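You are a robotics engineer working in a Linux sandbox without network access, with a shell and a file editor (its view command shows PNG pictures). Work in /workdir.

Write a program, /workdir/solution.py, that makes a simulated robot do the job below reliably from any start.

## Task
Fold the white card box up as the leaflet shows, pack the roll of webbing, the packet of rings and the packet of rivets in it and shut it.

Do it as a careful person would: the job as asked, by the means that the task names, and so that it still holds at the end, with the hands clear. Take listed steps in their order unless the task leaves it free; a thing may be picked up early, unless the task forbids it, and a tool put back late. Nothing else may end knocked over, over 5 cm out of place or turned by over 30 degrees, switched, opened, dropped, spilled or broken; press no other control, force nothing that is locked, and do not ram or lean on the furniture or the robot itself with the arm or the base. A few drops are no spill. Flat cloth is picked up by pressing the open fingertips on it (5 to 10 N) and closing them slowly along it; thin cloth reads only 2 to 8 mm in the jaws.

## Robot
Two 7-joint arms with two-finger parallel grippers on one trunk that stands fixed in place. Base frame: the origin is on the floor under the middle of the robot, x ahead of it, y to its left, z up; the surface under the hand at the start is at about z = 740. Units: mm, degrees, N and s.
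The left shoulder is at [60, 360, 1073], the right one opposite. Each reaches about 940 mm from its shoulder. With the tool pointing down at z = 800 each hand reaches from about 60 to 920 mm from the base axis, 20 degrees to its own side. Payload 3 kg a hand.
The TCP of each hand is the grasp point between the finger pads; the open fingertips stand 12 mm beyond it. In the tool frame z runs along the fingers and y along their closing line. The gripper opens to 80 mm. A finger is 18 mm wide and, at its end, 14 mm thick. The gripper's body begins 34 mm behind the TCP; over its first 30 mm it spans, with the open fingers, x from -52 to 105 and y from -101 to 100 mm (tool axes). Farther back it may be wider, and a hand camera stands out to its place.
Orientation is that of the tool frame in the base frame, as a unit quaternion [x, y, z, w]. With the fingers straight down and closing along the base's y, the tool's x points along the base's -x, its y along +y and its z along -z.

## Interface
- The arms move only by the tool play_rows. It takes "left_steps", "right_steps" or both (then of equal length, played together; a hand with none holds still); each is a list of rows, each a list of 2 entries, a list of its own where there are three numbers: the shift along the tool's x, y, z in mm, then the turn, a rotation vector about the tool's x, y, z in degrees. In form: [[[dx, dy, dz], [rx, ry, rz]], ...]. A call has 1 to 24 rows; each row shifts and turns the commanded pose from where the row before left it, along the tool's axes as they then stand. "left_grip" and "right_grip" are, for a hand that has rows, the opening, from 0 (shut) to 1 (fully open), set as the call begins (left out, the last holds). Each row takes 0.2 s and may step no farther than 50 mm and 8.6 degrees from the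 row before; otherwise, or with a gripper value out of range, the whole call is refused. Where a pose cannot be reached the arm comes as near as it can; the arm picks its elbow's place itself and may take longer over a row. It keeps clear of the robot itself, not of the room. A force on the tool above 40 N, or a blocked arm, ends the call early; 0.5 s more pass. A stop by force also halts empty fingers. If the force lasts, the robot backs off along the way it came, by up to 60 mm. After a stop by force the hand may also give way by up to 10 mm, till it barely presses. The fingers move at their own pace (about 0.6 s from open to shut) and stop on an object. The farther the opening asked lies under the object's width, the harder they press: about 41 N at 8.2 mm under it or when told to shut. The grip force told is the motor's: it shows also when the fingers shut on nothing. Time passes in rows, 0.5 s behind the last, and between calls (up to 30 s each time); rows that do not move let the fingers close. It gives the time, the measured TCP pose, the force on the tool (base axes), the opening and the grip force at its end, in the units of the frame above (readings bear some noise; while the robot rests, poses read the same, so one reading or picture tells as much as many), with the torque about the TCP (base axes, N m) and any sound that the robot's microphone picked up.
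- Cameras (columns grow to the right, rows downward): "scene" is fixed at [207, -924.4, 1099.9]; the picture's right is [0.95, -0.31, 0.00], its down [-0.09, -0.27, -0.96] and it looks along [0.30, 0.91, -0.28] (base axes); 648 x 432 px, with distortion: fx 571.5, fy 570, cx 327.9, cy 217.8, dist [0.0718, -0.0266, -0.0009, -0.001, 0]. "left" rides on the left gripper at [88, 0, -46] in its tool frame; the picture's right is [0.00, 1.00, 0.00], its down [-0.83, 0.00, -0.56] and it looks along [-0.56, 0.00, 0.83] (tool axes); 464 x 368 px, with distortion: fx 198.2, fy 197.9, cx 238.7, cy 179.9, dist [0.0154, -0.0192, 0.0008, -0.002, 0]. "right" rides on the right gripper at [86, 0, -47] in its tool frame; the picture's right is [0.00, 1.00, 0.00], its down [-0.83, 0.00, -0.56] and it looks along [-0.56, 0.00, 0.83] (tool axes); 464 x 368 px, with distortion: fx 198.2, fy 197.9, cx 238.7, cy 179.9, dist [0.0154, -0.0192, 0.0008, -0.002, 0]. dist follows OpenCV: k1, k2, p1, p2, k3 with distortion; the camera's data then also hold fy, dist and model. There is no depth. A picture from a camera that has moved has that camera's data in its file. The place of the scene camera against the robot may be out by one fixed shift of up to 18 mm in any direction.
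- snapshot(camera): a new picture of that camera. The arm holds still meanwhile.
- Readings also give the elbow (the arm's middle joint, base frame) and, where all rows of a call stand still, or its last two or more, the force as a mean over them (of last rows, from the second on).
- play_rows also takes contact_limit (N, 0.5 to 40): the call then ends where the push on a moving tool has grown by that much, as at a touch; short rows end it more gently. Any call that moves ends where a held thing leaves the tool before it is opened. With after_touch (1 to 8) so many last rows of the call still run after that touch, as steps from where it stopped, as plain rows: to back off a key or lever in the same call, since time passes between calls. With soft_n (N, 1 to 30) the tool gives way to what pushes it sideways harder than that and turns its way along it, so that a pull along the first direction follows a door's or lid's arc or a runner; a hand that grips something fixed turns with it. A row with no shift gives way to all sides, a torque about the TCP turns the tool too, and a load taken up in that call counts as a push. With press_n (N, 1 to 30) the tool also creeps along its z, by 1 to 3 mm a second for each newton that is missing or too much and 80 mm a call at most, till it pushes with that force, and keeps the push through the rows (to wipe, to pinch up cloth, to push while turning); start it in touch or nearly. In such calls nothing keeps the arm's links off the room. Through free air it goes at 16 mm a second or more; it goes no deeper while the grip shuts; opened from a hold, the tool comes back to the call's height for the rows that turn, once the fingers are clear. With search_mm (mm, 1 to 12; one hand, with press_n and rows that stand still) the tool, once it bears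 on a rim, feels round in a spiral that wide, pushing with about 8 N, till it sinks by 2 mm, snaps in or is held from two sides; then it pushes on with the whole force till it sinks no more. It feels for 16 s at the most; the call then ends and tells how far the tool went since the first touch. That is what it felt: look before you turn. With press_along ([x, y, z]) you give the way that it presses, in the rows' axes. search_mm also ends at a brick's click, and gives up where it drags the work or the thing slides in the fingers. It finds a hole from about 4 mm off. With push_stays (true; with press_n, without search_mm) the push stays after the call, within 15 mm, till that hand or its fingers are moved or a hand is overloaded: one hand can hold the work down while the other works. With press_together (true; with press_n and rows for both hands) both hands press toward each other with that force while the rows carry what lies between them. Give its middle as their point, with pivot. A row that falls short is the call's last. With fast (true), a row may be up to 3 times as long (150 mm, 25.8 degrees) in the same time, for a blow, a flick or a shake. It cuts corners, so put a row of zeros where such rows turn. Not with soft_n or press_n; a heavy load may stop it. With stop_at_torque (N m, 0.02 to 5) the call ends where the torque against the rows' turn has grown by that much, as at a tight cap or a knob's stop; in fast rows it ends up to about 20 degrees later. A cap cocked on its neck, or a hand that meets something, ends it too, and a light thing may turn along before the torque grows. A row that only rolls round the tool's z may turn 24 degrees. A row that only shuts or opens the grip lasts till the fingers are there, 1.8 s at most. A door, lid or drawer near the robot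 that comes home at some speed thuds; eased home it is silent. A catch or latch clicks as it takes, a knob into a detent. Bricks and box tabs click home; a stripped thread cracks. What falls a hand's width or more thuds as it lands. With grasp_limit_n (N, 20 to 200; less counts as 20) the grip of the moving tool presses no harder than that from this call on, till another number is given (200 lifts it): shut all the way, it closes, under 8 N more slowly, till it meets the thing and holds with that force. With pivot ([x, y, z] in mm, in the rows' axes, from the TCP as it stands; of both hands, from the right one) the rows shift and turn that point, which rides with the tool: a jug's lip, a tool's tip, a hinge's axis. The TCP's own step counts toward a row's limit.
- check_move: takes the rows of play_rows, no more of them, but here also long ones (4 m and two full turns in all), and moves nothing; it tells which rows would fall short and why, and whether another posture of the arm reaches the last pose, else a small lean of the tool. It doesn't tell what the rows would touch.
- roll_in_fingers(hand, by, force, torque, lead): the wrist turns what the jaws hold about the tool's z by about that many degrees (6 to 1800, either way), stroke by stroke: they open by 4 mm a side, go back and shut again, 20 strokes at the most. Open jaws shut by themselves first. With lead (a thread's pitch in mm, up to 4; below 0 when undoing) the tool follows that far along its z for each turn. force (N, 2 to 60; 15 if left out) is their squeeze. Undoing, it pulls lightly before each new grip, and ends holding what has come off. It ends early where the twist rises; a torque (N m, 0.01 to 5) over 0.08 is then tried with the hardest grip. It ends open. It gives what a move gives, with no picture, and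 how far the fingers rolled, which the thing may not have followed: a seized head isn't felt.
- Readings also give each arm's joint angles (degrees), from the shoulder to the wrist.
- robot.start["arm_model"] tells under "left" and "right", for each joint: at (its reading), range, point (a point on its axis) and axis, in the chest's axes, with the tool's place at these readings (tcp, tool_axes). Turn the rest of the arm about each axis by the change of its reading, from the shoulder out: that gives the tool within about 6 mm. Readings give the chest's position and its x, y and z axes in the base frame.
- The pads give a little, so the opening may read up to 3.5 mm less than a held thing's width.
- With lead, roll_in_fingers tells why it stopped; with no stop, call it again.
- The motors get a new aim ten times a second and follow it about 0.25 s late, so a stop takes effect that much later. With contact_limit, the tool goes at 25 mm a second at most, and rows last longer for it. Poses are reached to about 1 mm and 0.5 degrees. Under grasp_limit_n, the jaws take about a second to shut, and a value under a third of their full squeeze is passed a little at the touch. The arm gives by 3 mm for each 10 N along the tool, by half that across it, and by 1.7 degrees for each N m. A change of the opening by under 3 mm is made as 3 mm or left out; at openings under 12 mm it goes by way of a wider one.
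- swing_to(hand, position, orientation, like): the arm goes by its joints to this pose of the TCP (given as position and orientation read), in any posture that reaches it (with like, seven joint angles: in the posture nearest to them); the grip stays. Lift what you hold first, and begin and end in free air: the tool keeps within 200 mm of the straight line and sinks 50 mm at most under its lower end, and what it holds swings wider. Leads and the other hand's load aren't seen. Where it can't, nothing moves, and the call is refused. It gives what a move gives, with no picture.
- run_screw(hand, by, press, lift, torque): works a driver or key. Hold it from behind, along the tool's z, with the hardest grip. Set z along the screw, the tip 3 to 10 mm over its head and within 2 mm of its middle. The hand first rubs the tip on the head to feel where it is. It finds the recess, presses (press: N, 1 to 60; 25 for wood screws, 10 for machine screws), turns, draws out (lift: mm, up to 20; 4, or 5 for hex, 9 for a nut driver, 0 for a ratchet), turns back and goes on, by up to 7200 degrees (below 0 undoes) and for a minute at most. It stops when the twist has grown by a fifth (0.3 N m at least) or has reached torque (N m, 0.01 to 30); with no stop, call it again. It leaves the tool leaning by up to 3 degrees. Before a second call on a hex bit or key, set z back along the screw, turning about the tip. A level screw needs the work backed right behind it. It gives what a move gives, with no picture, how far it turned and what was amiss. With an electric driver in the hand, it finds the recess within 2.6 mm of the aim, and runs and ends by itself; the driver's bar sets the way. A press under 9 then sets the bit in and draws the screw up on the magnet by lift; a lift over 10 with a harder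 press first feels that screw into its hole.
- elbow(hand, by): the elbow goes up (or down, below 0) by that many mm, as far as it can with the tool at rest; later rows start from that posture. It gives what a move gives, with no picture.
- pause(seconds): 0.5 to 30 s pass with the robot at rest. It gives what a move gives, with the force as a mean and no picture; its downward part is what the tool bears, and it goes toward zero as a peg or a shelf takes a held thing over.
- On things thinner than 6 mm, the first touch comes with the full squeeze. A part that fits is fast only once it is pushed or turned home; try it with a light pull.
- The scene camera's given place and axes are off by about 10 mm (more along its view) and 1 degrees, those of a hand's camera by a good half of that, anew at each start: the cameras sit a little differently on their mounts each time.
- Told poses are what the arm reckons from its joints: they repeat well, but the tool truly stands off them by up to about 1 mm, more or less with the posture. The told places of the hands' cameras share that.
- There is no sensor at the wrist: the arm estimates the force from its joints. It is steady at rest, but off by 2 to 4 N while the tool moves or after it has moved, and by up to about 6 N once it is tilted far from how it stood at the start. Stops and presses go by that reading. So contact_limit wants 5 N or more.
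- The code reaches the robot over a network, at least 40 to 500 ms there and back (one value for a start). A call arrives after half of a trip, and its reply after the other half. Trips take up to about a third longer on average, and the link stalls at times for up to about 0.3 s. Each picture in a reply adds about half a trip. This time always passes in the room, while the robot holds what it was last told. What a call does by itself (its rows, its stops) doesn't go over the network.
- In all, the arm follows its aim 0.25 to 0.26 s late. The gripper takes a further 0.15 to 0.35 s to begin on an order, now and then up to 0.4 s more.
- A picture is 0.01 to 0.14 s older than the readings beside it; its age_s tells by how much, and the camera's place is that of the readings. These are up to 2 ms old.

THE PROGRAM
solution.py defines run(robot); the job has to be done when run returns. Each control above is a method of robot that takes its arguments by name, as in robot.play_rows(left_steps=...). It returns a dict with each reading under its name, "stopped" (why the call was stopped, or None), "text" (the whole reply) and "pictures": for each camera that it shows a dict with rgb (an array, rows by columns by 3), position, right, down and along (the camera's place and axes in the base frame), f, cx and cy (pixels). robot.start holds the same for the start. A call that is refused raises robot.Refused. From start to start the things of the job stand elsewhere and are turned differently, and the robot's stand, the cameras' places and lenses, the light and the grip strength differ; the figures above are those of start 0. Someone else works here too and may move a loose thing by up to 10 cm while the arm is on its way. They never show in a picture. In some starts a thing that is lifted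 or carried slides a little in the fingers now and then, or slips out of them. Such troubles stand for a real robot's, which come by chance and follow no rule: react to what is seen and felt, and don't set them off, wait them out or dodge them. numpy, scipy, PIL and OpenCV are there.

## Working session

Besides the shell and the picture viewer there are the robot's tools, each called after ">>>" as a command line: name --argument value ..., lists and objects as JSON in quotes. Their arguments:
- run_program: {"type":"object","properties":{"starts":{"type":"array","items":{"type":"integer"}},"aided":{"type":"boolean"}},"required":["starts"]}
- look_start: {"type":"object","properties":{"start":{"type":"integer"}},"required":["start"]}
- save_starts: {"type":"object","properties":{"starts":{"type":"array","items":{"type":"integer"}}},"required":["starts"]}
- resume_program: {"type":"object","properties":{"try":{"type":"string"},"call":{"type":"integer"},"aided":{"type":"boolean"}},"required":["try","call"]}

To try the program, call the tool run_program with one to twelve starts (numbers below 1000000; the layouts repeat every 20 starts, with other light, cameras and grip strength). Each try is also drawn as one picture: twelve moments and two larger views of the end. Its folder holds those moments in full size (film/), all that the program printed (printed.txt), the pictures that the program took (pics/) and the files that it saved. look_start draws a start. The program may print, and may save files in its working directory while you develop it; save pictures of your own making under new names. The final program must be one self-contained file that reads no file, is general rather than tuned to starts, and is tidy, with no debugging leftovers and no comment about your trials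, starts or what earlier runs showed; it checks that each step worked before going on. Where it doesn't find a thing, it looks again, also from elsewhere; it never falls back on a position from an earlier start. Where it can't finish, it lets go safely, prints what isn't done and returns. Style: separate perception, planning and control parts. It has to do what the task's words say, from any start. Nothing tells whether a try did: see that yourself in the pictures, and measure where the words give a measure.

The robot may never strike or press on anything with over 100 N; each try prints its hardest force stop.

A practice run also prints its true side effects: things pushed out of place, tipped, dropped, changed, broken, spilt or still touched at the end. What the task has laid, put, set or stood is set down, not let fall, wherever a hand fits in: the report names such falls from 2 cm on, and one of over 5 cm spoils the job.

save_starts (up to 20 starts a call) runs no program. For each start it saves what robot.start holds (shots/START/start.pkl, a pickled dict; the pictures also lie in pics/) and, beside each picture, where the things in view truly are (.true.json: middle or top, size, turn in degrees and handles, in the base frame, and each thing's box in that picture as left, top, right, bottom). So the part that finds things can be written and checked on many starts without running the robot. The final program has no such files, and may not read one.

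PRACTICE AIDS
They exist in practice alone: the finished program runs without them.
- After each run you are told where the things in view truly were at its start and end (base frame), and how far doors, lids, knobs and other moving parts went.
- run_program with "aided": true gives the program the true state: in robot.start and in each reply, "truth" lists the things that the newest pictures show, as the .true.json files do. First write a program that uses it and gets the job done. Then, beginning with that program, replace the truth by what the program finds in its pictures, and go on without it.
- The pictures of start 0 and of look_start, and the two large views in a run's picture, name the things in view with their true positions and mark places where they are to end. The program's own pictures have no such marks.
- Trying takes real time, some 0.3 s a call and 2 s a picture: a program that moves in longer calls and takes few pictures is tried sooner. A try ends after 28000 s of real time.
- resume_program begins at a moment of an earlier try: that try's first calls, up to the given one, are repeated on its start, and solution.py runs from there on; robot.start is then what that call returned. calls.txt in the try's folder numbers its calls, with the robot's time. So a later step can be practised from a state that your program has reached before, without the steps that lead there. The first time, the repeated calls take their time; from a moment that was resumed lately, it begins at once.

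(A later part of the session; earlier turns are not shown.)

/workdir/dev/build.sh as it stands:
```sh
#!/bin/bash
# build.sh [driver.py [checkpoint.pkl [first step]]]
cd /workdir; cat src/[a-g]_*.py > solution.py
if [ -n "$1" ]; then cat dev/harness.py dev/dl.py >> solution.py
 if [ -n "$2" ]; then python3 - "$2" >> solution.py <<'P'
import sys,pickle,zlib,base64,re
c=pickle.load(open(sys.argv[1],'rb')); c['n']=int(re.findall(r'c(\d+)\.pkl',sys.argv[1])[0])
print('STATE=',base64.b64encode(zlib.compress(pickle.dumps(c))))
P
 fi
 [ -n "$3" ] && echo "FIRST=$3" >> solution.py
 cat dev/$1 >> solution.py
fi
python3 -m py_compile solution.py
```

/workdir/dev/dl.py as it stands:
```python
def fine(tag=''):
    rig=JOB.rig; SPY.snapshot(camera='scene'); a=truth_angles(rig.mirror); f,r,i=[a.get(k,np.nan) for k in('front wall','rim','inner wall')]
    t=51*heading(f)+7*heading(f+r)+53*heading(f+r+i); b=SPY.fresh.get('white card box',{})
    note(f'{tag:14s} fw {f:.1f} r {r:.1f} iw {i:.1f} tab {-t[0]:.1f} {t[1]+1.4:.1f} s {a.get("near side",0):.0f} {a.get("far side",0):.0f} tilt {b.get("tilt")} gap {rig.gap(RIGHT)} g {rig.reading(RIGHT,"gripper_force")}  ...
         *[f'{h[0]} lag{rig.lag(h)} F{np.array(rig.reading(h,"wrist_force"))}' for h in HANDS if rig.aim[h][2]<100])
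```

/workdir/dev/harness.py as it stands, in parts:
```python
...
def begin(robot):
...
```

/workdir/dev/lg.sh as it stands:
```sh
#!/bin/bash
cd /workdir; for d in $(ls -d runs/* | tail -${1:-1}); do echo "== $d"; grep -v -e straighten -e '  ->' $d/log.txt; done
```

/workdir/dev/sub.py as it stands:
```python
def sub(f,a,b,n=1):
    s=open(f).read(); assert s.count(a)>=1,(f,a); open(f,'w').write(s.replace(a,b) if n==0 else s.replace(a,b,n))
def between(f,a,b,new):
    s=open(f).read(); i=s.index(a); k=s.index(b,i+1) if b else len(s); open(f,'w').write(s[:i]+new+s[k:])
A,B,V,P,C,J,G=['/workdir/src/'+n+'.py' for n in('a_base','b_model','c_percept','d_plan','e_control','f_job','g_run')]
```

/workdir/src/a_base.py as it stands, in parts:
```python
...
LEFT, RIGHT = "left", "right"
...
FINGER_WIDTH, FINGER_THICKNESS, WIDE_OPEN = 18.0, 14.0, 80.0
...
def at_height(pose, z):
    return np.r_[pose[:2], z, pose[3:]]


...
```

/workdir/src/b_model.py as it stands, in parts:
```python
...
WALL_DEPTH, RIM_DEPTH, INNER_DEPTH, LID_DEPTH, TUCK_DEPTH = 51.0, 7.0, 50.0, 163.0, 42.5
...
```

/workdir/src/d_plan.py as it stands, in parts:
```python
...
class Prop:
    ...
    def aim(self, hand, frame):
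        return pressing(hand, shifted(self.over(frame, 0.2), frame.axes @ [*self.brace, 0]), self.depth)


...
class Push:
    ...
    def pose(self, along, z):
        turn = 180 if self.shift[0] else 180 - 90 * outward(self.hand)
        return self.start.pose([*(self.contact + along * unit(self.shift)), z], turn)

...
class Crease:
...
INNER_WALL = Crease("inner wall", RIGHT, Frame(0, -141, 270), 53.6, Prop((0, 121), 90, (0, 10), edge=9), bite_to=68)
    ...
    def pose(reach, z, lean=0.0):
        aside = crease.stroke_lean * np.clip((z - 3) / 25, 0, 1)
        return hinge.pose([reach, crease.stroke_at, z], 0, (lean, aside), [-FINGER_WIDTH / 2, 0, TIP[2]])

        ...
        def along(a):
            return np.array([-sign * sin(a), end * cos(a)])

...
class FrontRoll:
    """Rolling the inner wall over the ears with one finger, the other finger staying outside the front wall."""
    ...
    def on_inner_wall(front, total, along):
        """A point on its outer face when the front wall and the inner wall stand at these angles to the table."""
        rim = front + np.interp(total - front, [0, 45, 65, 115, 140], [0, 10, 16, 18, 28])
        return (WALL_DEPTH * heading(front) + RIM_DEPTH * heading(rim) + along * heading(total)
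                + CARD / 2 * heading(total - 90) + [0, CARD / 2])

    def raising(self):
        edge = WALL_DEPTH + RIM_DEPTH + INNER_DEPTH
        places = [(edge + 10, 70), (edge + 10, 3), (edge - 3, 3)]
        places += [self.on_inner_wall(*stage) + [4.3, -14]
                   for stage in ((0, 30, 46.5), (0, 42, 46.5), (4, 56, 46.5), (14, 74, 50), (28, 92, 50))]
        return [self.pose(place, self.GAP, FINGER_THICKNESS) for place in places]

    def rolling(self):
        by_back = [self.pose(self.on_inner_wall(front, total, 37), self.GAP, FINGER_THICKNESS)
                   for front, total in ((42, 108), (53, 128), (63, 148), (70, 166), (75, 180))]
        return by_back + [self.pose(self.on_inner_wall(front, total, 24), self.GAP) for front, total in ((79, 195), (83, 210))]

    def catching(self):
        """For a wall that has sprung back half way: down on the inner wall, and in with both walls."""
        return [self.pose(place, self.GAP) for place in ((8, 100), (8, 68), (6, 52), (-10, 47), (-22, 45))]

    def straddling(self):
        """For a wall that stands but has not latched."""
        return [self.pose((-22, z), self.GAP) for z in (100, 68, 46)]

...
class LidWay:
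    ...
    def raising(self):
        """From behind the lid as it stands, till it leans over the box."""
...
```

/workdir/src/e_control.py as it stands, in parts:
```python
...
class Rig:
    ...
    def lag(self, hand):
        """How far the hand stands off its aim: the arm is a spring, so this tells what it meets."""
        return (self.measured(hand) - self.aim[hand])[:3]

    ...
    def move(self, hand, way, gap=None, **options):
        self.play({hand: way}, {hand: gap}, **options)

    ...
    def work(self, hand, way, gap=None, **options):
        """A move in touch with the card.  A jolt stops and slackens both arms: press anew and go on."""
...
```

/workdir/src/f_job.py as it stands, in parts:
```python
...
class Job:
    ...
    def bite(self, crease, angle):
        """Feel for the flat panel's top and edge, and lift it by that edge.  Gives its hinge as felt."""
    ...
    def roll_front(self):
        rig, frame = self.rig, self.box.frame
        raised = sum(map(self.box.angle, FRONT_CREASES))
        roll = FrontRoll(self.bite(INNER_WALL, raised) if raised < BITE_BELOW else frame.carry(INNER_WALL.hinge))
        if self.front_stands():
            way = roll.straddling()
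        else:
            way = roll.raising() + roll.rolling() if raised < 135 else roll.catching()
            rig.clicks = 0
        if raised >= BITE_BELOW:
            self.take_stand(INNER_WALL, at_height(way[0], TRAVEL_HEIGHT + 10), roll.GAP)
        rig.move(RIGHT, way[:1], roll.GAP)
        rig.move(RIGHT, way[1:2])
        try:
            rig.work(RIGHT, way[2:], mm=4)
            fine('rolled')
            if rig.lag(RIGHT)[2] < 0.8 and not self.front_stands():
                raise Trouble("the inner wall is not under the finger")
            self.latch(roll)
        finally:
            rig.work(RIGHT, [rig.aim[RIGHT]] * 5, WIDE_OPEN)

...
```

```bash
cd /workdir && bash dev/lg.sh 1 | sed 's/np.float64//g' | cut -c1-210; sed -n '/^19[0-9] /p;/^2[0-9][0-9] /p' runs/091_start0/trace.txt | cut -c1-230 | cut -d'|' -f1,3
```

```text
== runs/091_start0
[187] approach 0.74 [-0.1  0.   0. ] -0.0
[195] bite inner wall dz 0.36 z 0.3 then 0.9 resisted 3.2
[196]    left 3.6
[198] bitten         fw 0.5 r 1.1 iw 24.4 tab -105.6 25.3 s 89 88 tilt 0 gap 0.0 g 31.9 clicks 0 l lag[2.7 1.6 7.3] F[ 2.5  5.  15.4] r lag[-0.9  0.5  0.4] F[-2.   3.  -0.9]
[201] down           fw 0.5 r 1.1 iw 24.4 tab -105.6 25.3 s 89 88 tilt 0 gap 56.0 g 0.0 clicks 0 l lag[2.5 1.1 7.3] F[ 0.8  4.  16.7] r lag[-0.2  0.5 -0.4] F[-1.5  1.  -0.2]
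[203] stage 0        fw -0.0 r 2.2 iw 25.1 tab -105.1 26.0 s 89 88 tilt 0 gap 55.6 g 0.1 clicks 0 l lag[2.5 1.1 7.3] F[ 1.7  4.  15.8] r lag[-0.4 -0.2  0.4] F[-2.7 -3.1  0.7]
[205] stage 1        fw 0.4 r 2.8 iw 25.4 tab -104.5 27.5 s 89 88 tilt 0 gap 56.0 g 0.0 clicks 0 l lag[2.5 1.1 7.3] F[ 2.   3.7 15.4] r lag[-0.8  0.1  0.1] F[-2.1 -0.2 -0.7]
[207] stage 2        fw 2.0 r 4.5 iw 31.0 tab -100.0 36.2 s 89 88 tilt 0 gap 55.6 g 0.1 clicks 0 l lag[2.6 1.1 7.3] F[ 2.   3.6 15.9] r lag[-0.7 -0.2 -0.2] F[-4.5 -3.4 -1.9]
[209] stage 3        fw 4.7 r 8.0 iw 39.7 tab -90.0 49.1 s 89 88 tilt 0 gap 55.6 g 0.0 clicks 0 l lag[2.6 1.1 7.3] F[ 1.2  4.1 16.9] r lag[-0.5  0.3  0.3] F[-3.  -2.8  0.4]
[211] stage 4        fw 9.6 r 11.0 iw 47.1 tab -76.9 61.4 s 89 88 tilt 2 gap 55.6 g 0.0 clicks 0 l lag[2.6 1.1 7.3] F[ 1.1  4.2 17. ] r lag[-0.5 -0.2  0.3] F[-2.7 -3.2 -0.9]
[213] stage 5        fw 14.9 r 14.7 iw 58.6 tab -57.0 70.9 s 89 88 tilt 4 gap 55.6 g 0.1 clicks 0 l lag[2.6 1.1 7.3] F[ 1.7  3.6 15.9] r lag[-0.5 -0.7  0.1] F[-3.  -5.   0.6]
[215] stage 6        fw 29.5 r 15.2 iw 70.5 tab -26.8 79.4 s 89 88 tilt 4 gap 55.6 g 0.1 clicks 0 l lag[2.6 1.1 7.3] F[ 1.7  3.7 15.8] r lag[-0.2 -0.6  0.6] F[-3.5 -4.1  1.4]
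[217] stage 7        fw 54.0 r 12.5 iw 62.9 tab 0.9 90.0 s 89 88 tilt 1 gap 55.6 g 0.1 clicks 0 l lag[2.6 1.  7.3] F[ 1.8  3.2 15.5] r lag[-0.3  0.1  1.1] F[-1.9 -1.5  1.5]
[219] stage 8        fw 67.2 r 12.6 iw 66.3 tab 23.0 84.9 s 89 88 tilt 0 gap 55.8 g 0.1 clicks 0 l lag[2.7 1.  7.3] F[ 1.5  3.6 16.2] r lag[-0.1  0.   1.3] F[-2.1 -2.1  2.8]
[221] stage 9        fw 74.1 r 13.8 iw 75.5 tab 36.6 72.6 s 89 88 tilt 0 gap 55.8 g 0.1 clicks 0 l lag[2.7 1.  7.3] F[ 1.4  3.4 16.2] r lag[ 0.  -0.3  2. ] F[-3.2 -1.5  3.6]
[223] stage 10       fw 79.4 r 13.8 iw 84.2 tab 44.0 60.9 s 89 88 tilt 0 gap 56.0 g 0.1 clicks 0 l lag[2.7 1.  7.3] F[ 1.8  3.3 15.9] r lag[0.2 0.4 2.2] F[-2.1 -0.6  2.3]
[225] stage 11       fw 83.9 r 13.8 iw 93.6 tab 47.5 48.7 s 89 88 tilt 0 gap 56.0 g 0.1 clicks 0 l lag[2.7 1.  7.3] F[ 1.8  3.  15.6] r lag[0.1 0.2 2.7] F[-3.9 -0.7  5.6]
[227] stage 12       fw 87.9 r 13.8 iw 105.7 tab 46.6 34.8 s 89 88 tilt 0 gap 56.0 g 0.0 clicks 0 l lag[2.7 0.9 7.3] F[ 1.6  3.4 16.3] r lag[0.3 0.1 2.7] F[-2.6 -0.1  6.6]
190 play_rows take_stand/travel | r p[ 432 -291   21] q[  7  19   0 156 -22   7  39] e[ 239 -338  605]
191 play_rows bite/work | r p[ 431 -292   16] q[  8  20  -1 155 -22   6  39] e[ 245 -336  601]
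192 play_rows bite | r p[ 428 -314   15] q[  6  20  -2 156 -23   5  37] e[ 244 -345  602]
193 play_rows skim/work | r p[ 428 -312   15] q[  6  20  -2 156 -23   5  37] e[ 245 -344  602]
194 play_rows skim/work | r p[ 428 -313   14] q[  6  20  -2 156 -23   5  37] e[ 246 -343  601]
195 play_rows bite/work | r p[ 429 -306   14] q[  8  20  -3 156 -23   5  38] e[ 245 -339  601]
196 play_rows bite | r p[ 435 -274   60] q[  5  11   6 157 -15  14  36] e[ 201 -339  627]
197 play_rows bite/work | r p[ 427 -315   71] q[  0   7   5 160 -14  14  29] e[ 181 -352  636]
199 play_rows  | r p[ 422 -344   82] q[ -5   4   7 163  -3  13  15] e[ 164 -359  643]
200 play_rows  | r p[ 422 -345   15] q[  0  19   0 159 -11   1  21] e[ 243 -361  603]
202 play_rows work | r p[ 424 -333   16] q[  2  19   0 159 -10   2  23] e[ 243 -355  604]
204 play_rows work | r p[ 424 -331   23] q[  1  18   1 159 -10   3  23] e[ 235 -354  608]
206 play_rows work | r p[ 425 -325   31] q[  0  16   3 159  -9   5  23] e[ 227 -355  614]
208 play_rows work | r p[ 427 -316   43] q[  0  13   4 160  -8   7  23] e[ 213 -353  621]
210 play_rows work | r p[ 429 -303   63] q[  0   9   7 160  -6  11  23] e[ 192 -349  632]
212 play_rows work | r p[ 433 -283   79] q[  2   7   9 159  -4  15  25] e[ 178 -343  637]
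214 play_rows work | r p[ 438 -261   90] q[  4   5  10 158  -3  17  28] e[ 169 -338  640]
216 play_rows work | r p[ 441 -240   92] q[  6   6  11 156  -4  18  30] e[ 172 -333  639]
218 play_rows work | r p[ 444 -223   88] q[  7   8  12 154  -5  18  33] e[ 180 -329  635]
220 play_rows work | r p[ 447 -212   81] q[  8  10  11 153  -6  17  35] e[ 191 -325  630]
222 play_rows work | r p[ 448 -205   74] q[  9  12  11 152  -7  16  37] e[ 199 -321  626]
224 play_rows work | r p[ 449 -201   69] q[ 10  13  11 152  -8  16  38] e[ 205 -319  623]
226 play_rows work | r p[ 449 -198   63] q[ 10  14  10 151  -9  15  39] e[ 211 -317  620]
```

```bash
cd /workdir && cat > dev/e1.py <<'E'
from sub import *
between(P,"    def raising(self):\n        edge","    def catching",'''    def raising(self):
        """The finger stays low on the inner wall, whose crease is weaker than the front wall's."""
        edge = WALL_DEPTH + RIM_DEPTH + INNER_DEPTH
        places = [(edge + 10, 70), (edge + 10, 3), (edge - 3, 3)]
        places += [self.on_inner_wall(*stage) + [7.5, -24] for stage in ((2, 40, 46.5), (5, 56, 48), (10, 74, 50), (17, 92, 50))]
        return [self.pose(place, self.GAP, FINGER_THICKNESS) for place in places]

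    def rolling(self):
        by_back = [self.pose(self.on_inner_wall(*stage), self.GAP, FINGER_THICKNESS)
                   for stage in ((25, 107, 25), (40, 117, 26), (55, 128, 29), (66, 148, 33), (72, 166, 36), (75, 180, 37))]
        return by_back + [self.pose(self.on_inner_wall(front, total, 24), self.GAP) for front, total in ((79, 195), (83, 210))]

''')
sub(J,"if rig.lag(RIGHT)[2] < 0.8 and","if rig.lag(RIGHT)[2] < 1.6 and")
E
cd dev && python3 e1.py && cd .. && cat > dev/d3.py <<'E'
def run(robot):
    j=begin(robot); rig=j.rig
    roll=FrontRoll(j.bite(INNER_WALL,0)); fine('bitten')
    way=roll.raising()+roll.rolling()
    rig.move(RIGHT,way[:1],roll.GAP); rig.move(RIGHT,way[1:2]); fine('down')
    rig.work(RIGHT,way[2:8],mm=4); fine('25,107')
    for k,p in enumerate(way[8:]):
        rig.work(RIGHT,[p],mm=4); fine(f'stage {k}')
E
bash dev/build.sh d3.py runs/090_start0/c183.pkl
```

```text
(no output)
```

>>> resume_program --try "090_start0" --call 183 --aided true

```text
start 0: the program ran to its end; ended at 534 s after 34 calls; force stops 0; side effects: set box back is still touched; picture: runs/092_start0/film.png
truly, at the start (base frame, mm): white card box middle [493.0, -49.0, 741.0], turned 0.0 degrees; roll of webbing middle [401.0, -391.0, 750.0], turned 9.0 degrees; white card box inside top [493.0, -48.0, 743.0], turned 0.0 degrees; packet of rings middle [683.0, -334.0, 750.0], turned 109.0 degrees; packet of rivets middle [546.0, 404.0, 750.0], turned -165.0 degrees; white card box lid middle [493.0, 170.0, 741.0], turned to 0.0 degrees (shut 90.0, open 0.0); white card box back wall middle [493.0, 63.0, 741.0], turned to -0.0 degrees (shut 90.0, open 0.0); white card box right lid wing middle [600.0, 173.0, 741.0],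 turned to 0.0 degrees (shut 90.0, open 0.0); white card box right back ear middle [610.0, 62.0, 741.0], turned to 0.0 degrees (shut 90.0, open 0.0); white card box left lid wing middle [386.0, 173.0, 741.0], turned to 0.0 degrees (shut 90.0, open 0.0); white card box lid flap middle [494.0, 272.0, 741.0], turned to 0.0 degrees (shut 90.0, open 0.0); white card box left back ear middle [376.0, 63.0, 741.0], turned to 0.0 degrees (shut 90.0, open 0.0); white card box inner wall middle [492.0, -219.0, 741.0], turned to -0.0 degrees (shut 90.0, open 0.0); white card box right side middle [610.0, -50.0, 741.0], turned to 0.0 degrees (shut 90.0, open 0.0); white card box wall top middle [492.0, -191.0, 741.0], turned to -0.0 degrees (shut 90.0, open 0.0); white card box front wall middle [493.0, -162.0, 741.0], turned to -0.0 degrees (shut 90.0, open 0.0)
truly, at the end (base frame, mm): white card box middle [466.0, -103.0, 742.0], turned -10.0 degrees; roll of webbing middle [408.0, -467.0, 750.0], turned 8.0 degrees; white card box inside top [466.0, -101.0, 743.0], turned -10.0 degrees; packet of rings middle [683.0, -334.0, 750.0], turned 109.0 degrees; white card box back wall middle [486.0, 8.0, 741.0], turned to 0.2 degrees (shut 90.0, open 0.0); white card box front wall middle [446.0, -213.0, 742.0], turned to -1.1 degrees (shut 90.0, open 0.0); white card box inner wall middle [438.0, -257.0, 764.0], turned to 58.0 degrees (shut 90.0, open 0.0); white card box right back ear middle [544.0, -32.0, 768.0], turned to 88.5 degrees (shut 90.0, open 0.0); white card box right front ear middle [513.0, -197.0, 769.0], turned to 88.8 degrees (shut 90.0, open 0.0); white card box left front ear middle [389.0, -174.0, 768.0], turned to 88.9 degrees (shut 90.0, open 0.0); white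 card box left back ear middle [419.0, -9.0, 768.0], turned to 88.9 degrees (shut 90.0, open 0.0); white card box wall top middle [440.0, -242.0, 742.0], turned to 4.0 degrees (shut 90.0, open 0.0); white card box lid middle [506.0, 113.0, 742.0], turned to 0.1 degrees (shut 90.0, open 0.0); white card box left side middle [376.0, -86.0, 768.0], turned to 88.9 degrees (shut 90.0, open 0.0); white card box right side middle [557.0, -120.0, 768.0], turned to 88.2 degrees (shut 90.0, open 0.0); white card box right lid wing middle [612.0, 97.0, 742.0], turned to 0.1 degrees (shut 90.0, open 0.0)
truly, parts that move: white card box lid turns from 90 (shut) to 0 (open) degrees: 0 at the start, 0 to 0.1 on the way, 0.1 at the end; white card box back wall turns from 90 (shut) to 0 (open) degrees: -0 at the start, -0 to 7.3 on the way, 0.2 at the end; white card box right lid wing turns from 90 (shut) to 0 (open) degrees: 0 at the start, 0 to 0.1 on the way, 0.1 at the end; white card box right back ear turns from 90 (shut) to 0 (open) degrees: 0 at the start, 0 to 88.7 on the way, 88.5 at the end; white card box left lid wing turns from 90 (shut) to 0 (open) degrees: 0 at the start, 0 to 0.2 on the way, 0.2 at the end; white card box lid flap turns from 90 (shut) to 0 (open) degrees: 0 at the start, 0 to 0 on the way, 0 at the end; white card box left back ear turns from 90 (shut) to 0 (open) degrees: 0 at the start, 0 to 89.1 on the way, 88.9 at the end; white card box inner wall turns from 90 (shut) to 0 (open) degrees: -0 at the start, -0 to 110 on the way, 58 at the end
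```

```bash
cd /workdir && bash dev/lg.sh 1 | sed 's/np.float64//g' | cut -c1-210
```

```text
== runs/092_start0
[187] approach 0.77 [-0.2  0.3  0. ] -0.1
[194] bite inner wall dz 0.50 z 0.9 then 1.0 resisted 3.4
[195]    left 3.5
[197] bitten         fw 0.4 r 2.9 iw 22.5 tab -105.7 25.2 s 89 88 tilt 0 gap 0.0 g 32.1 clicks 0 l lag[2.5 1.9 7.2] F[ 1.   6.1 16.1] r lag[0.1 0.7 0.3] F[-1.2  2.  -0.8]
[200] down           fw 0.4 r 2.9 iw 22.5 tab -105.7 25.2 s 89 88 tilt 0 gap 56.0 g 0.1 clicks 0 l lag[2.5 1.6 7.2] F[ 0.1  5.  17.8] r lag[-0.   0.6  0.2] F[-1.2  0.4 -1.5]
[203] 25,107         fw 13.3 r 16.5 iw 78.0 tab -39.5 67.1 s 89 88 tilt 1 gap 55.6 g 0.0 clicks 0 l lag[2.5 1.5 7.2] F[ 0.8  4.2 16.2] r lag[-0.4 -0.  -0.2] F[-2.2 -5.3 -1.1]
[205] stage 0        fw 13.3 r 16.5 iw 94.4 tab -25.9 60.4 s 89 88 tilt 5 gap 55.6 g 0.1 clicks 0 l lag[2.5 1.5 7.2] F[ 1.   4.  15.9] r lag[-0.3  0.1  0.2] F[-2.4 -4.4  0.4]
[207] stage 1        fw 11.9 r 14.5 iw 110.0 tab -17.8 51.6 s 89 88 tilt 7 gap 55.6 g 0.1 clicks 0 l lag[2.5 1.5 7.2] F[ 0.6  4.2 16.5] r lag[-0.4  0.3 -0.5] F[-2.9 -4.5  0.1]
[209] stage 2        fw -1.2 r 3.9 iw 58.0 tab -83.9 46.9 s 89 88 tilt 0 gap 56.0 g 0.0 clicks 0 l lag[2.5 1.4 7.2] F[ 0.8  3.8 16.2] r lag[-0.2  0.9 -0.4] F[-1.5 -0.7  0.7]
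[211] stage 3        fw -1.2 r 4.0 iw 58.0 tab -83.8 46.9 s 89 88 tilt 0 gap 56.0 g 0.0 clicks 0 l lag[2.5 1.4 7.2] F[ 0.4  3.9 16.7] r lag[-0.3  1.3 -1.3] F[-1.4 -1.7  0.2]
[213] stage 4        fw -1.2 r 4.0 iw 58.0 tab -83.8 46.9 s 89 88 tilt 0 gap 56.0 g 0.0 clicks 0 l lag[2.5 1.4 7.2] F[ 0.8  4.2 16.3] r lag[-0.7  0.4 -0.4] F[-3.2 -0.7  1.2]
[215] stage 5        fw -1.2 r 4.0 iw 58.0 tab -83.8 46.9 s 89 88 tilt 0 gap 56.0 g 0.1 clicks 0 l lag[2.5 1.4 7.2] F[ 0.5  4.2 16.8] r lag[ 0.1  0.9 -0.9] F[-2.3 -0.8 -0.2]
[217] stage 6        fw -1.1 r 4.0 iw 58.0 tab -83.8 47.1 s 89 88 tilt 0 gap 56.0 g 0.2 clicks 0 l lag[2.5 1.4 7.2] F[ 0.7  3.7 16.3] r lag[-0.2  0.7 -0.4] F[-0.9 -0.9  0.5]
```

```bash
cd /workdir && cat > dev/e1.py <<'E'
from sub import *
between(P,"    def raising(self):\n        \"\"\"The finger stays","    def catching",'''    def raising(self):
        """The finger's back carries the inner wall up by its edge, then sinks along it."""
        edge = WALL_DEPTH + RIM_DEPTH + INNER_DEPTH
        places = [(edge + 10, 70), (edge + 10, 3), (edge - 3, 3)]
        places += [self.on_inner_wall(front, total, 49) + overlap * np.array([0.31, -1])
                   for front, total, overlap in ((2, 40, 24), (5, 56, 24), (7, 72, 25), (3, 90, 36))]
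        return [self.pose(place, self.GAP, FINGER_THICKNESS) for place in places]

    def rolling(self):
        """The inner wall's crease is the weaker one: only a push close to it takes the front wall along."""
        by_back = [self.pose(self.on_inner_wall(*stage), self.GAP, FINGER_THICKNESS) for stage in (
            (2, 107, 14), (12, 120, 13), (25, 130, 13), (40, 140, 14), (55, 148, 18), (66, 155, 26), (72, 166, 34), (75, 180, 37))]
        return by_back + [self.pose(self.on_inner_wall(front, total, 24), self.GAP) for front, total in ((79, 195), (83, 210))]

''')
E
cd dev && python3 e1.py && cd .. && cat > dev/d3.py <<'E'
def run(robot):
    j=begin(robot); rig=j.rig
    roll=FrontRoll(j.bite(INNER_WALL,0)); fine('bitten')
    way=roll.raising()+roll.rolling()
    rig.move(RIGHT,way[:1],roll.GAP); rig.move(RIGHT,way[1:2]); fine('down')
    rig.work(RIGHT,way[2:6],mm=4); fine('7,72')
    for k,p in enumerate(way[6:]):
        rig.work(RIGHT,[p],mm=4); fine(f'stage {k}')
E
bash dev/build.sh d3.py runs/090_start0/c183.pkl
```

```text
(no output)
```

>>> resume_program --try "090_start0" --call 183 --aided true

```text
start 0: the program ran to its end; ended at 540 s after 41 calls; force stops 0; side effects: set box back is still touched; picture: runs/093_start0/film.png
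truly, at the start (base frame, mm): white card box middle [493.0, -49.0, 741.0], turned 0.0 degrees; roll of webbing middle [401.0, -391.0, 750.0], turned 9.0 degrees; white card box inside top [493.0, -48.0, 743.0], turned 0.0 degrees; packet of rings middle [683.0, -334.0, 750.0], turned 109.0 degrees; packet of rivets middle [546.0, 404.0, 750.0], turned -165.0 degrees; white card box lid middle [493.0, 170.0, 741.0], turned to 0.0 degrees (shut 90.0, open 0.0); white card box back wall middle [493.0, 63.0, 741.0], turned to -0.0 degrees (shut 90.0, open 0.0); white card box right lid wing middle [600.0, 173.0, 741.0], turned to 0.0 degrees (shut 90.0, open 0.0); white card box right back ear middle [610.0, 62.0, 741.0], turned to 0.0 degrees (shut 90.0, open 0.0); white card box left lid wing middle [386.0, 173.0, 741.0], turned to 0.0 degrees (shut 90.0, open 0.0); white card box lid flap middle [494.0, 272.0, 741.0], turned to 0.0 degrees (shut 90.0, open 0.0); white card box left back ear middle [376.0, 63.0, 741.0], turned to 0.0 degrees (shut 90.0, open 0.0); white card box inner wall middle [492.0, -219.0, 741.0], turned to -0.0 degrees (shut 90.0, open 0.0); white card box right side middle [610.0, -50.0, 741.0], turned to 0.0 degrees (shut 90.0, open 0.0); white card box wall top middle [492.0, -191.0, 741.0], turned to -0.0 degrees (shut 90.0, open 0.0); white card box front wall middle [493.0, -162.0, 741.0], turned to -0.0 degrees (shut 90.0, open 0.0)
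truly, at the end (base frame, mm): white card box middle [466.0, -104.0, 742.0], turned -11.0 degrees; roll of webbing middle [408.0, -467.0, 750.0], turned 8.0 degrees; white card box inside top [466.0, -102.0, 743.0], turned -11.0 degrees; packet of rings middle [683.0, -334.0, 750.0], turned 109.0 degrees; white card box back wall middle [487.0, 7.0, 741.0], turned to 0.2 degrees (shut 90.0, open 0.0); white card box front wall middle [446.0, -214.0, 742.0], turned to -0.9 degrees (shut 90.0, open 0.0); white card box inner wall middle [438.0, -257.0, 764.0], turned to 63.0 degrees (shut 90.0, open 0.0); white card box right back ear middle [544.0, -33.0, 768.0], turned to 88.6 degrees (shut 90.0, open 0.0); white card box left front ear middle [389.0, -174.0, 768.0], turned to 88.9 degrees (shut 90.0, open 0.0); white card box right front ear middle [513.0, -197.0, 769.0], turned to 88.8 degrees (shut 90.0, open 0.0); white card box left back ear middle [419.0, -10.0, 768.0], turned to 89.0 degrees (shut 90.0, open 0.0); white card box wall top middle [440.0, -242.0, 742.0], turned to 1.2 degrees (shut 90.0, open 0.0); white card box lid middle [506.0, 112.0, 742.0], turned to 0.1 degrees (shut 90.0, open 0.0); white card box left side middle [376.0, -87.0, 767.0], turned to 88.9 degrees (shut 90.0, open 0.0); white card box right side middle [557.0, -120.0, 767.0], turned to 88.2 degrees (shut 90.0, open 0.0); white card box right lid wing middle [612.0, 96.0, 742.0], turned to 0.1 degrees (shut 90.0, open 0.0)
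truly, parts that move: white card box lid turns from 90 (shut) to 0 (open) degrees: 0 at the start, 0 to 0.1 on the way, 0.1 at the end; white card box back wall turns from 90 (shut) to 0 (open) degrees: -0 at the start, -0 to 4.1 on the way, 0.2 at the end; white card box right lid wing turns from 90 (shut) to 0 (open) degrees: 0 at the start, 0 to 0.1 on the way, 0.1 at the end; white card box right back ear turns from 90 (shut) to 0 (open) degrees: 0 at the start, 0 to 88.7 on the way, 88.6 at the end; white card box left lid wing turns from 90 (shut) to 0 (open) degrees: 0 at the start, 0 to 0.1 on the way, 0.1 at the end; white card box lid flap turns from 90 (shut) to 0 (open) degrees: 0 at the start, 0 to 0 on the way, 0 at the end; white card box left back ear turns from 90 (shut) to 0 (open) degrees: 0 at the start, 0 to 89.1 on the way, 89 at the end; white card box inner wall turns from 90 (shut) to 0 (open) degrees: -0 at the start, -0 to 111.2 on the way, 63 at the end
```

```bash
cd /workdir && bash dev/lg.sh 1 | sed 's/np.float64//g' | cut -c1-210
```

```text
== runs/093_start0
[187] approach 0.73 [-0.2 -0.   0. ] -0.1
[194] bite inner wall dz 0.28 z 0.9 then 1.0 resisted 3.2
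[195]    left 3.6
[197] bitten         fw 0.6 r 0.8 iw 25.0 tab -105.5 25.7 s 89 88 tilt 0 gap 0.0 g 32.1 clicks 0 l lag[2.8 1.6 7.4] F[ 2.1  5.5 16.1] r lag[-0.3  0.4  0.5] F[-1.8  1.8 -0.8]
[200] down           fw 0.5 r 0.8 iw 25.0 tab -105.5 25.5 s 89 88 tilt 0 gap 56.0 g 0.0 clicks 0 l lag[2.7 1.2 7.4] F[ 1.3  3.5 16.1] r lag[0.  0.4 0.6] F[-2.1  1.7  0. ]
[202] 7,72           fw -0.0 r 10.2 iw 51.0 tab -83.4 49.1 s 89 88 tilt 0 gap 55.4 g 0.0 clicks 0 l lag[2.7 1.1 7.4] F[ 2.1  3.6 15.7] r lag[-0.6 -1.2  1.2] F[-4.2 -4.1  3.2]
[204] stage 0        fw -0.2 r 1.4 iw 74.3 tab -71.3 52.7 s 89 88 tilt 0 gap 54.8 g 0.1 clicks 0 l lag[2.7 1.1 7.4] F[ 2.9  3.5 14.9] r lag[ 0.6 -1.7 10.1] F[-9.8 -9.6 26.4]
[206] stage 1        fw -0.3 r 0.4 iw 93.9 tab -54.3 54.0 s 89 88 tilt 0 gap 55.2 g 0.0 clicks 0 l lag[2.7 1.1 7.4] F[ 2.9  3.1 14.9] r lag[ 0.6 -1.4 12. ] F[-10.1  -6.9  31.3]
[208] stage 2        fw -0.0 r 8.8 iw 99.1 tab -41.6 52.9 s 89 88 tilt 0 gap 55.6 g 0.0 clicks 0 l lag[2.7 1.1 7.4] F[ 1.9  4.1 15.9] r lag[-0.1 -0.5  1.4] F[-2.5 -2.1  3.1]
[210] stage 3        fw 9.7 r 10.1 iw 97.6 tab -32.5 59.4 s 89 88 tilt 1 gap 55.6 g 0.0 clicks 0 l lag[2.7 1.1 7.4] F[ 1.7  4.2 16.3] r lag[-0.3 -1.4  0.9] F[-2.  -4.3 -1.2]
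[212] stage 4        fw 13.1 r 11.3 iw 111.2 tab -18.2 52.9 s 89 88 tilt 4 gap 55.4 g 0.0 clicks 0 l lag[2.7 1.1 7.4] F[ 2.1  3.6 15.2] r lag[-0.3 -1.5  1. ] F[-3.5 -4.8 -0.5]
[214] stage 5        fw -1.0 r 1.2 iw 63.0 tab -81.9 47.8 s 89 88 tilt 0 gap 56.0 g 0.0 clicks 0 l lag[2.7 1.3 7.4] F[ 2.   3.6 15.4] r lag[-0.2 -0.6  0.3] F[-1.9 -0.8  0.3]
[216] stage 6        fw -1.0 r 1.2 iw 63.0 tab -81.9 47.8 s 89 88 tilt 0 gap 56.0 g 0.1 clicks 0 l lag[2.7 1.3 7.4] F[ 1.7  3.5 15.5] r lag[-0.3 -0.7  0.9] F[-0.5  0.6  0.5]
[218] stage 7        fw -1.0 r 1.2 iw 63.0 tab -81.9 47.8 s 89 88 tilt 0 gap 56.0 g 0.0 clicks 0 l lag[2.7 1.3 7.4] F[ 1.2  3.4 16.3] r lag[-0.  -0.7  0.4] F[-0.9 -0.5  0.3]
[220] stage 8        fw -1.0 r 1.2 iw 63.0 tab -81.9 47.8 s 89 88 tilt 0 gap 56.0 g 0.2 clicks 0 l lag[2.7 1.2 7.4] F[ 1.5  3.3 16.1] r lag[-0.7 -0.5  0.7] F[-0.8 -0.8 -1. ]
[222] stage 9        fw -0.9 r 1.2 iw 63.0 tab -81.8 48.0 s 89 88 tilt 0 gap 56.0 g 0.1 clicks 0 l lag[2.7 1.2 7.4] F[ 1.7  3.2 15.7] r lag[-0.7 -0.2  0.3] F[-2.  -0.5 -1.1]
[224] stage 10       fw -0.9 r 1.2 iw 63.0 tab -81.8 48.0 s 89 88 tilt 0 gap 56.0 g 0.1 clicks 0 l lag[2.7 1.2 7.4] F[ 1.7  3.2 15.6] r lag[-0.5 -0.1  1. ] F[-1.8 -0.8  1.9]
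```

```bash
cd /workdir && cp src_bak_2225/d_plan.py src/d_plan.py && cat > dev/d3.py <<'E'
def run(robot):
    j=begin(robot); rig=j.rig
    roll=FrontRoll(j.bite(INNER_WALL,0)); fine('bitten')
    way=roll.raising()+roll.rolling()
    rig.move(RIGHT,way[:1],roll.GAP); rig.move(RIGHT,way[1:2]); fine('down')
    rig.work(RIGHT,way[2:6],mm=4); fine('4,56')
    for k,p in enumerate(way[6:10]):
        rig.work(RIGHT,[p],mm=4); fine(f'stage {k}')
E
bash dev/build.sh d3.py runs/090_start0/c110.pkl
```

```text
(no output)
```

>>> resume_program --try "090_start0" --call 110 --aided true

```text
start 0: the program ran to its end; ended at 334 s after 27 calls; force stops 0; side effects: set box inner is still touched; set box back is still touched; picture: runs/094_start0/film.png
truly, at the start (base frame, mm): white card box middle [493.0, -49.0, 741.0], turned 0.0 degrees; roll of webbing middle [401.0, -391.0, 750.0], turned 9.0 degrees; white card box inside top [493.0, -48.0, 743.0], turned 0.0 degrees; packet of rings middle [683.0, -334.0, 750.0], turned 109.0 degrees; packet of rivets middle [546.0, 404.0, 750.0], turned -165.0 degrees; white card box lid middle [493.0, 170.0, 741.0], turned to 0.0 degrees (shut 90.0, open 0.0); white card box back wall middle [493.0, 63.0, 741.0], turned to -0.0 degrees (shut 90.0, open 0.0); white card box right lid wing middle [600.0, 173.0, 741.0], turned to 0.0 degrees (shut 90.0, open 0.0); white card box right back ear middle [610.0, 62.0, 741.0], turned to 0.0 degrees (shut 90.0, open 0.0); white card box left lid wing middle [386.0, 173.0, 741.0], turned to 0.0 degrees (shut 90.0, open 0.0); white card box lid flap middle [494.0, 272.0, 741.0], turned to 0.0 degrees (shut 90.0, open 0.0); white card box left back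 ear middle [376.0, 63.0, 741.0], turned to 0.0 degrees (shut 90.0, open 0.0); white card box inner wall middle [492.0, -219.0, 741.0], turned to -0.0 degrees (shut 90.0, open 0.0); white card box right side middle [610.0, -50.0, 741.0], turned to 0.0 degrees (shut 90.0, open 0.0); white card box wall top middle [492.0, -191.0, 741.0], turned to -0.0 degrees (shut 90.0, open 0.0); white card box front wall middle [493.0, -162.0, 741.0], turned to -0.0 degrees (shut 90.0, open 0.0)
truly, at the end (base frame, mm): white card box middle [468.0, -103.0, 747.0], turned -11.0 degrees; roll of webbing middle [408.0, -467.0, 750.0], turned 8.0 degrees; white card box inside top [468.0, -101.0, 749.0], turned -11.0 degrees; packet of rings middle [683.0, -334.0, 750.0], turned 109.0 degrees; white card box back wall middle [489.0, 7.0, 741.0], turned to 3.9 degrees (shut 90.0, open 0.0); white card box inner wall middle [449.0, -207.0, 812.0], turned to 81.0 degrees (shut 90.0, open 0.0); white card box wall top middle [445.0, -225.0, 793.0], turned to 14.3 degrees (shut 90.0, open 0.0); white card box front wall middle [449.0, -205.0, 772.0], turned to 41.5 degrees (shut 90.0, open 0.0); white card box left back ear middle [386.0, 25.0, 765.0], turned to -25.6 degrees (shut 90.0, open 0.0); white card box right back ear middle [592.0, -14.0, 766.0], turned to -29.1 degrees (shut 90.0, open 0.0); white card box lid middle [508.0, 113.0, 742.0], turned to 0.1 degrees (shut 90.0, open 0.0); white card box right front ear middle [550.0, -228.0, 781.0], turned to -25.5 degrees (shut 90.0, open 0.0); white card box left front ear middle [344.0, -188.0, 780.0], turned to -30.5 degrees (shut 90.0, open 0.0); white card box right side middle [558.0, -118.0, 773.0], turned to 90.4 degrees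 (shut 90.0, open 0.0); white card box left side middle [378.0, -84.0, 773.0], turned to 90.0 degrees (shut 90.0, open 0.0); white card box right lid wing middle [614.0, 96.0, 742.0], turned to 0.0 degrees (shut 90.0, open 0.0)
truly, parts that move: white card box lid turns from 90 (shut) to 0 (open) degrees: 0 at the start, -0.1 to 0.1 on the way, 0.1 at the end; white card box back wall turns from 90 (shut) to 0 (open) degrees: -0 at the start, -0.1 to 5.7 on the way, 3.9 at the end; white card box right lid wing turns from 90 (shut) to 0 (open) degrees: 0 at the start, 0 to 0 on the way, 0 at the end; white card box right back ear turns from 90 (shut) to 0 (open) degrees: 0 at the start, -53.6 to 0.1 on the way, -29.1 at the end; white card box left lid wing turns from 90 (shut) to 0 (open) degrees: 0 at the start, 0 to 0.2 on the way, 0.2 at the end; white card box lid flap turns from 90 (shut) to 0 (open) degrees: 0 at the start, 0 to 0 on the way, 0 at the end; white card box left back ear turns from 90 (shut) to 0 (open) degrees: 0 at the start, -48.3 to 0 on the way, -25.6 at the end; white card box inner wall turns from 90 (shut) to 0 (open) degrees: -0 at the start, -0 to 81.5 on the way, 81 at the end
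```

```bash
cd /workdir && bash dev/lg.sh 1 | sed 's/np.float64//g' | cut -c1-210; grep -h -e 'rolled' runs/0[5-9]*/log.txt | cut -c1-90
```

```text
== runs/094_start0
[114] approach 0.83 [0.8 0.6 0. ] 0.1
[121] bite inner wall dz 0.27 z 0.9 then 1.0 resisted 3.3
[122]    left 3.9
[124] bitten         fw 0.5 r 1.5 iw 24.0 tab -105.6 25.3 s 90 92 tilt 0 gap 0.0 g 31.4 clicks 0 l lag[3.1 2.  7.4] F[ 1.8  5.3 15.9] r lag[-0.3  0.7  0.6] F[-1.3  3.2 -1.4]
[127] down           fw 0.5 r 1.5 iw 24.0 tab -105.6 25.3 s 90 92 tilt 0 gap 56.2 g 0.0 clicks 0 l lag[3.  1.6 7.4] F[ 1.   4.5 17. ] r lag[-0.1  0.6  0.6] F[-2.6  0.6  1.7]
[129] 4,56           fw 4.1 r 8.4 iw 39.3 tab -90.5 48.2 s 90 92 tilt 0 gap 56.0 g 0.1 clicks 0 l lag[3.  1.5 7.4] F[ 1.9  4.2 15.6] r lag[-0.1  0.1  1.1] F[-3.1 -0.9  0.5]
[131] stage 0        fw 9.6 r 11.6 iw 46.8 tab -76.7 61.6 s 90 92 tilt 2 gap 56.0 g 0.0 clicks 0 l lag[3.  1.5 7.4] F[ 1.8  3.7 15.5] r lag[-0.1  0.2  1. ] F[-3.  -3.9 -0.2]
[133] stage 1        fw 14.9 r 15.3 iw 59.3 tab -55.8 71.0 s 90 92 tilt 3 gap 55.8 g 0.0 clicks 0 l lag[3.  1.5 7.4] F[ 1.7  4.  16. ] r lag[ 0.  -0.4  0.1] F[-4.1 -4.3 -0.2]
[135] stage 2        fw 21.1 r 15.8 iw 79.5 tab -29.6 71.4 s 90 92 tilt 6 gap 55.8 g 0.0 clicks 0 l lag[3.  1.5 7.4] F[ 1.9  3.9 15.7] r lag[-0.4 -0.5  0.8] F[-2.3 -4.1 -0.9]
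[137] stage 3        fw 41.3 r 14.4 iw 81.2 tab -3.6 77.1 s 90 90 tilt 4 gap 56.0 g 0.0 clicks 0 l lag[3.  1.5 7.4] F[ 1.5  3.7 15.6] r lag[-0.3 -0.7  1.2] F[-0.5 -3.6  0.2]
[153]   peek rolled iw=4 r=53 box 429 -99 -11 l lag[2.4 1.  7.2] F[ 0.  -4.4 16. ] r lag[ 
[184]   peek rolled  box 428 -102 -11 l lag[2.1 0.4 7.2] F[-0.1 -3.3 14.6] r lag[-0.5  0.9
[150] rolled         fw 86.2 r 17.2 iw 103.0 tab 45.7 35.5 s 84 88 tilt 0 gap 56.0 g 0.0 c
[174] rolled         fw 90.3 r 17.9 iw 102.3 tab 48.1 32.1 s 88 89 tilt 0 gap 55.7 g 0.1 c
[147] rolled         fw 88.3 r 11.3 iw 106.9 tab 47.1 35.6 s 87 86 tilt 0 gap 56.2 g 0.1 c
[152] rolled         fw 82.4 r 22.2 iw 97.4 tab 44.2 38.9 s 87 86 tilt 0 gap 55.5 g 0.2 cl
[194] rolled         fw 86.3 r 26.8 iw 91.4 tab 47.7 36.8 s 88 86 tilt 0 gap 56.3 g 0.0 cl
[194] rolled         fw 86.6 r 13.1 iw 107.9 tab 45.1 34.7 s 87 86 tilt 0 gap 56.0 g 0.0 c
[289] rolled         fw 69.5 r 36.5 iw 81.9 tab 36.6 48.6 s 92 92 tilt 0 gap 47.8 g 0.1 cl
[343] rolled         fw 73.7 r 36.4 iw 79.8 tab 40.3 47.8 s 92 92 tilt 0 gap 51.2 g 0.0 cl
[235] rolled         fw 85.8 r 18.0 iw 103.5 tab 45.0 34.8 s 88 86 tilt 0 gap 56.0 g 0.1 c
[154] rolled         fw 11.4 r 2.1 iw 50.0 tab -80.4 60.5 s 89 88 tilt 0 gap 55.7 g 0.0 cl
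[173] rolled         fw 78.0 r 12.8 iw 108.9 tab 39.4 40.4 s 89 89 tilt 0 gap 55.7 g 0.1 c
[194] rolled         fw 11.7 r 1.5 iw 50.3 tab -80.4 60.8 s 88 87 tilt 0 gap 56.2 g 0.0 cl
[203] rolled         fw 2.8 r 1.6 iw 51.5 tab -87.6 48.3 s 89 88 tilt 0 gap 56.0 g 0.0 cli
[225] rolled         fw 3.6 r 1.7 iw 53.6 tab -85.2 50.6 s 89 88 tilt 0 gap 56.0 g 0.0 cli
[247] rolled         fw 4.1 r 1.8 iw 55.0 tab -83.6 52.1 s 89 88 tilt 0 gap 56.0 g 0.0 cli
[350] rolled         fw 4.6 r 1.8 iw 56.0 tab -82.3 53.2 s 89 88 tilt 0 gap 55.6 g 0.1 cli
[274] rolled         fw 86.7 r 13.7 iw 104.0 tab 46.6 37.3 s 88 87 tilt 0 gap 56.0 g 0.0 c
[214] rolled         fw 86.9 r 16.9 iw 99.7 tab 47.5 38.0 s 86 86 tilt 0 gap 56.0 g 0.1 cl
[224] rolled         fw 89.4 r 13.2 iw 106.2 tab 47.4 33.7 s 90 87 tilt 0 gap 55.8 g 0.1 c
```

```bash
cd /workdir
cat > dev/e1.py <<'E'
from sub import *
between(P,"    def raising(self):\n        edge","    def straddling",'''    def by_outer_pad(self, place, gap=WIDE_OPEN):
        return self.pose(np.subtract(place, [gap, 0]), gap)

    def raising(self):
        """The inner wall's crease is the weaker one: only a push close to it takes the front wall along."""
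        edge = WALL_DEPTH + RIM_DEPTH + INNER_DEPTH
        places = [(edge + 10, 70), (edge + 10, 7), (edge - 2, 7), (97, 16), (87, 21), (74, 21), (60, 18)]
        bend = [self.on_inner_wall(*stage) for stage in (
            (2, 107, 14), (12, 120, 13), (25, 130, 13), (40, 140, 14), (55, 148, 15), (70, 156, 15), (84, 164, 15))]
        return [self.by_outer_pad(place) for place in places + bend + [(14, 68), (34, 66), (56, 66)]]

    def rolling(self):
        by_back = [(62, 115), (62, 77)] + [self.on_inner_wall(front, total, 37)
                                           for front, total in ((46, 108), (57, 128), (66, 148), (72, 166), (76, 180))]
        return ([self.pose(place, self.GAP, FINGER_THICKNESS) for place in by_back]
                + [self.pose(self.on_inner_wall(front, total, 24), self.GAP) for front, total in ((79, 195), (83, 210))])

    def catching(self):
        """For a wall that has sprung back half way: down on the inner wall, and in with both walls."""
        return [self.pose(place, self.GAP) for place in ((8, 100), (8, 68), (6, 52), (-10, 47), (-22, 45))]

''')
E
cd dev && python3 e1.py && cd .. && cat > dev/d3.py <<'E'
def run(robot):
    j=begin(robot); rig=j.rig
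    roll=FrontRoll(j.bite(INNER_WALL,0)); fine('bitten')
    way=roll.raising()
    rig.move(RIGHT,way[:1],80); rig.move(RIGHT,way[1:2]); fine('down')
    rig.work(RIGHT,way[2:7],mm=4); fine('90')
    for k,p in enumerate(way[7:]):
        rig.work(RIGHT,[p],mm=4); fine(f'stage {k}')
    rig.move(RIGHT,[at_height(rig.aim[RIGHT],130)]); fine('up')
    way=roll.rolling()
    rig.move(RIGHT,way[:1],roll.GAP); rig.move(RIGHT,way[1:2]); fine('down')
    for k,p in enumerate(way[2:]):
        rig.work(RIGHT,[p],mm=4); fine(f'roll {k}')
E
bash dev/build.sh d3.py runs/090_start0/c183.pkl
```

```text
(no output)
```

>>> resume_program --try "090_start0" --call 183 --aided true

```text
start 0: the program ran to its end; ended at 566 s after 61 calls; force stops 1, the hardest at 40 N; side effects: set box inner is still touched; set box back is still touched; picture: runs/095_start0/film.png
truly, at the start (base frame, mm): white card box middle [493.0, -49.0, 741.0], turned 0.0 degrees; roll of webbing middle [401.0, -391.0, 750.0], turned 9.0 degrees; white card box inside top [493.0, -48.0, 743.0], turned 0.0 degrees; packet of rings middle [683.0, -334.0, 750.0], turned 109.0 degrees; packet of rivets middle [546.0, 404.0, 750.0], turned -165.0 degrees; white card box lid middle [493.0, 170.0, 741.0], turned to 0.0 degrees (shut 90.0, open 0.0); white card box back wall middle [493.0, 63.0, 741.0], turned to -0.0 degrees (shut 90.0, open 0.0); white card box right lid wing middle [600.0, 173.0, 741.0], turned to 0.0 degrees (shut 90.0, open 0.0); white card box right back ear middle [610.0, 62.0, 741.0], turned to 0.0 degrees (shut 90.0, open 0.0); white card box left lid wing middle [386.0, 173.0, 741.0], turned to 0.0 degrees (shut 90.0, open 0.0); white card box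 lid flap middle [494.0, 272.0, 741.0], turned to 0.0 degrees (shut 90.0, open 0.0); white card box left back ear middle [376.0, 63.0, 741.0], turned to 0.0 degrees (shut 90.0, open 0.0); white card box inner wall middle [492.0, -219.0, 741.0], turned to -0.0 degrees (shut 90.0, open 0.0); white card box right side middle [610.0, -50.0, 741.0], turned to 0.0 degrees (shut 90.0, open 0.0); white card box wall top middle [492.0, -191.0, 741.0], turned to -0.0 degrees (shut 90.0, open 0.0); white card box front wall middle [493.0, -162.0, 741.0], turned to -0.0 degrees (shut 90.0, open 0.0)
truly, at the end (base frame, mm): white card box middle [467.0, -103.0, 741.0], turned -11.0 degrees; roll of webbing middle [408.0, -467.0, 750.0], turned 8.0 degrees; white card box inside top [467.0, -101.0, 743.0], turned -11.0 degrees; packet of rings middle [683.0, -334.0, 750.0], turned 109.0 degrees; white card box wall top middle [451.0, -187.0, 796.0], turned to 17.2 degrees (shut 90.0, open 0.0); white card box back wall middle [487.0, 7.0, 741.0], turned to -0.0 degrees (shut 90.0, open 0.0); white card box front wall middle [451.0, -188.0, 767.0], turned to 90.5 degrees (shut 90.0, open 0.0); white card box inner wall middle [455.0, -164.0, 787.0], turned to 100.2 degrees (shut 90.0, open 0.0); white card box right back ear middle [545.0, -32.0, 768.0], turned to 88.6 degrees (shut 90.0, open 0.0); white card box left back ear middle [420.0, -9.0, 768.0], turned to 89.0 degrees (shut 90.0, open 0.0); white card box right front ear middle [513.0, -196.0, 768.0], turned to 90.1 degrees (shut 90.0, open 0.0); white card box left front ear middle [390.0, -173.0, 768.0], turned to 90.1 degrees (shut 90.0, open 0.0); white card box lid middle [507.0, 112.0, 742.0], turned to 0.2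 degrees (shut 90.0, open 0.0); white card box right side middle [557.0, -120.0, 767.0], turned to 88.1 degrees (shut 90.0, open 0.0); white card box left side middle [376.0, -86.0, 767.0], turned to 88.9 degrees (shut 90.0, open 0.0); white card box right lid wing middle [612.0, 96.0, 742.0], turned to 0.1 degrees (shut 90.0, open 0.0)
truly, parts that move: white card box lid turns from 90 (shut) to 0 (open) degrees: 0 at the start, 0 to 0.2 on the way, 0.2 at the end; white card box back wall turns from 90 (shut) to 0 (open) degrees: -0 at the start, -0 to 0.4 on the way, -0 at the end; white card box right lid wing turns from 90 (shut) to 0 (open) degrees: 0 at the start, 0 to 0.1 on the way, 0.1 at the end; white card box right back ear turns from 90 (shut) to 0 (open) degrees: 0 at the start, 0 to 88.7 on the way, 88.6 at the end; white card box left lid wing turns from 90 (shut) to 0 (open) degrees: 0 at the start, 0 to 0.1 on the way, 0.1 at the end; white card box lid flap turns from 90 (shut) to 0 (open) degrees: 0 at the start, 0 to 0 on the way, 0 at the end; white card box left back ear turns from 90 (shut) to 0 (open) degrees: 0 at the start, 0 to 89.1 on the way, 89 at the end; white card box inner wall turns from 90 (shut) to 0 (open) degrees: -0 at the start, -0 to 100.2 on the way, 100.2 at the end
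[197] STOP ['bite', 'work'] stopped in row 3 (left hand): the force on the tool passed its limit at 40 N (the readings are from after the stop); the commanded pose is n
```

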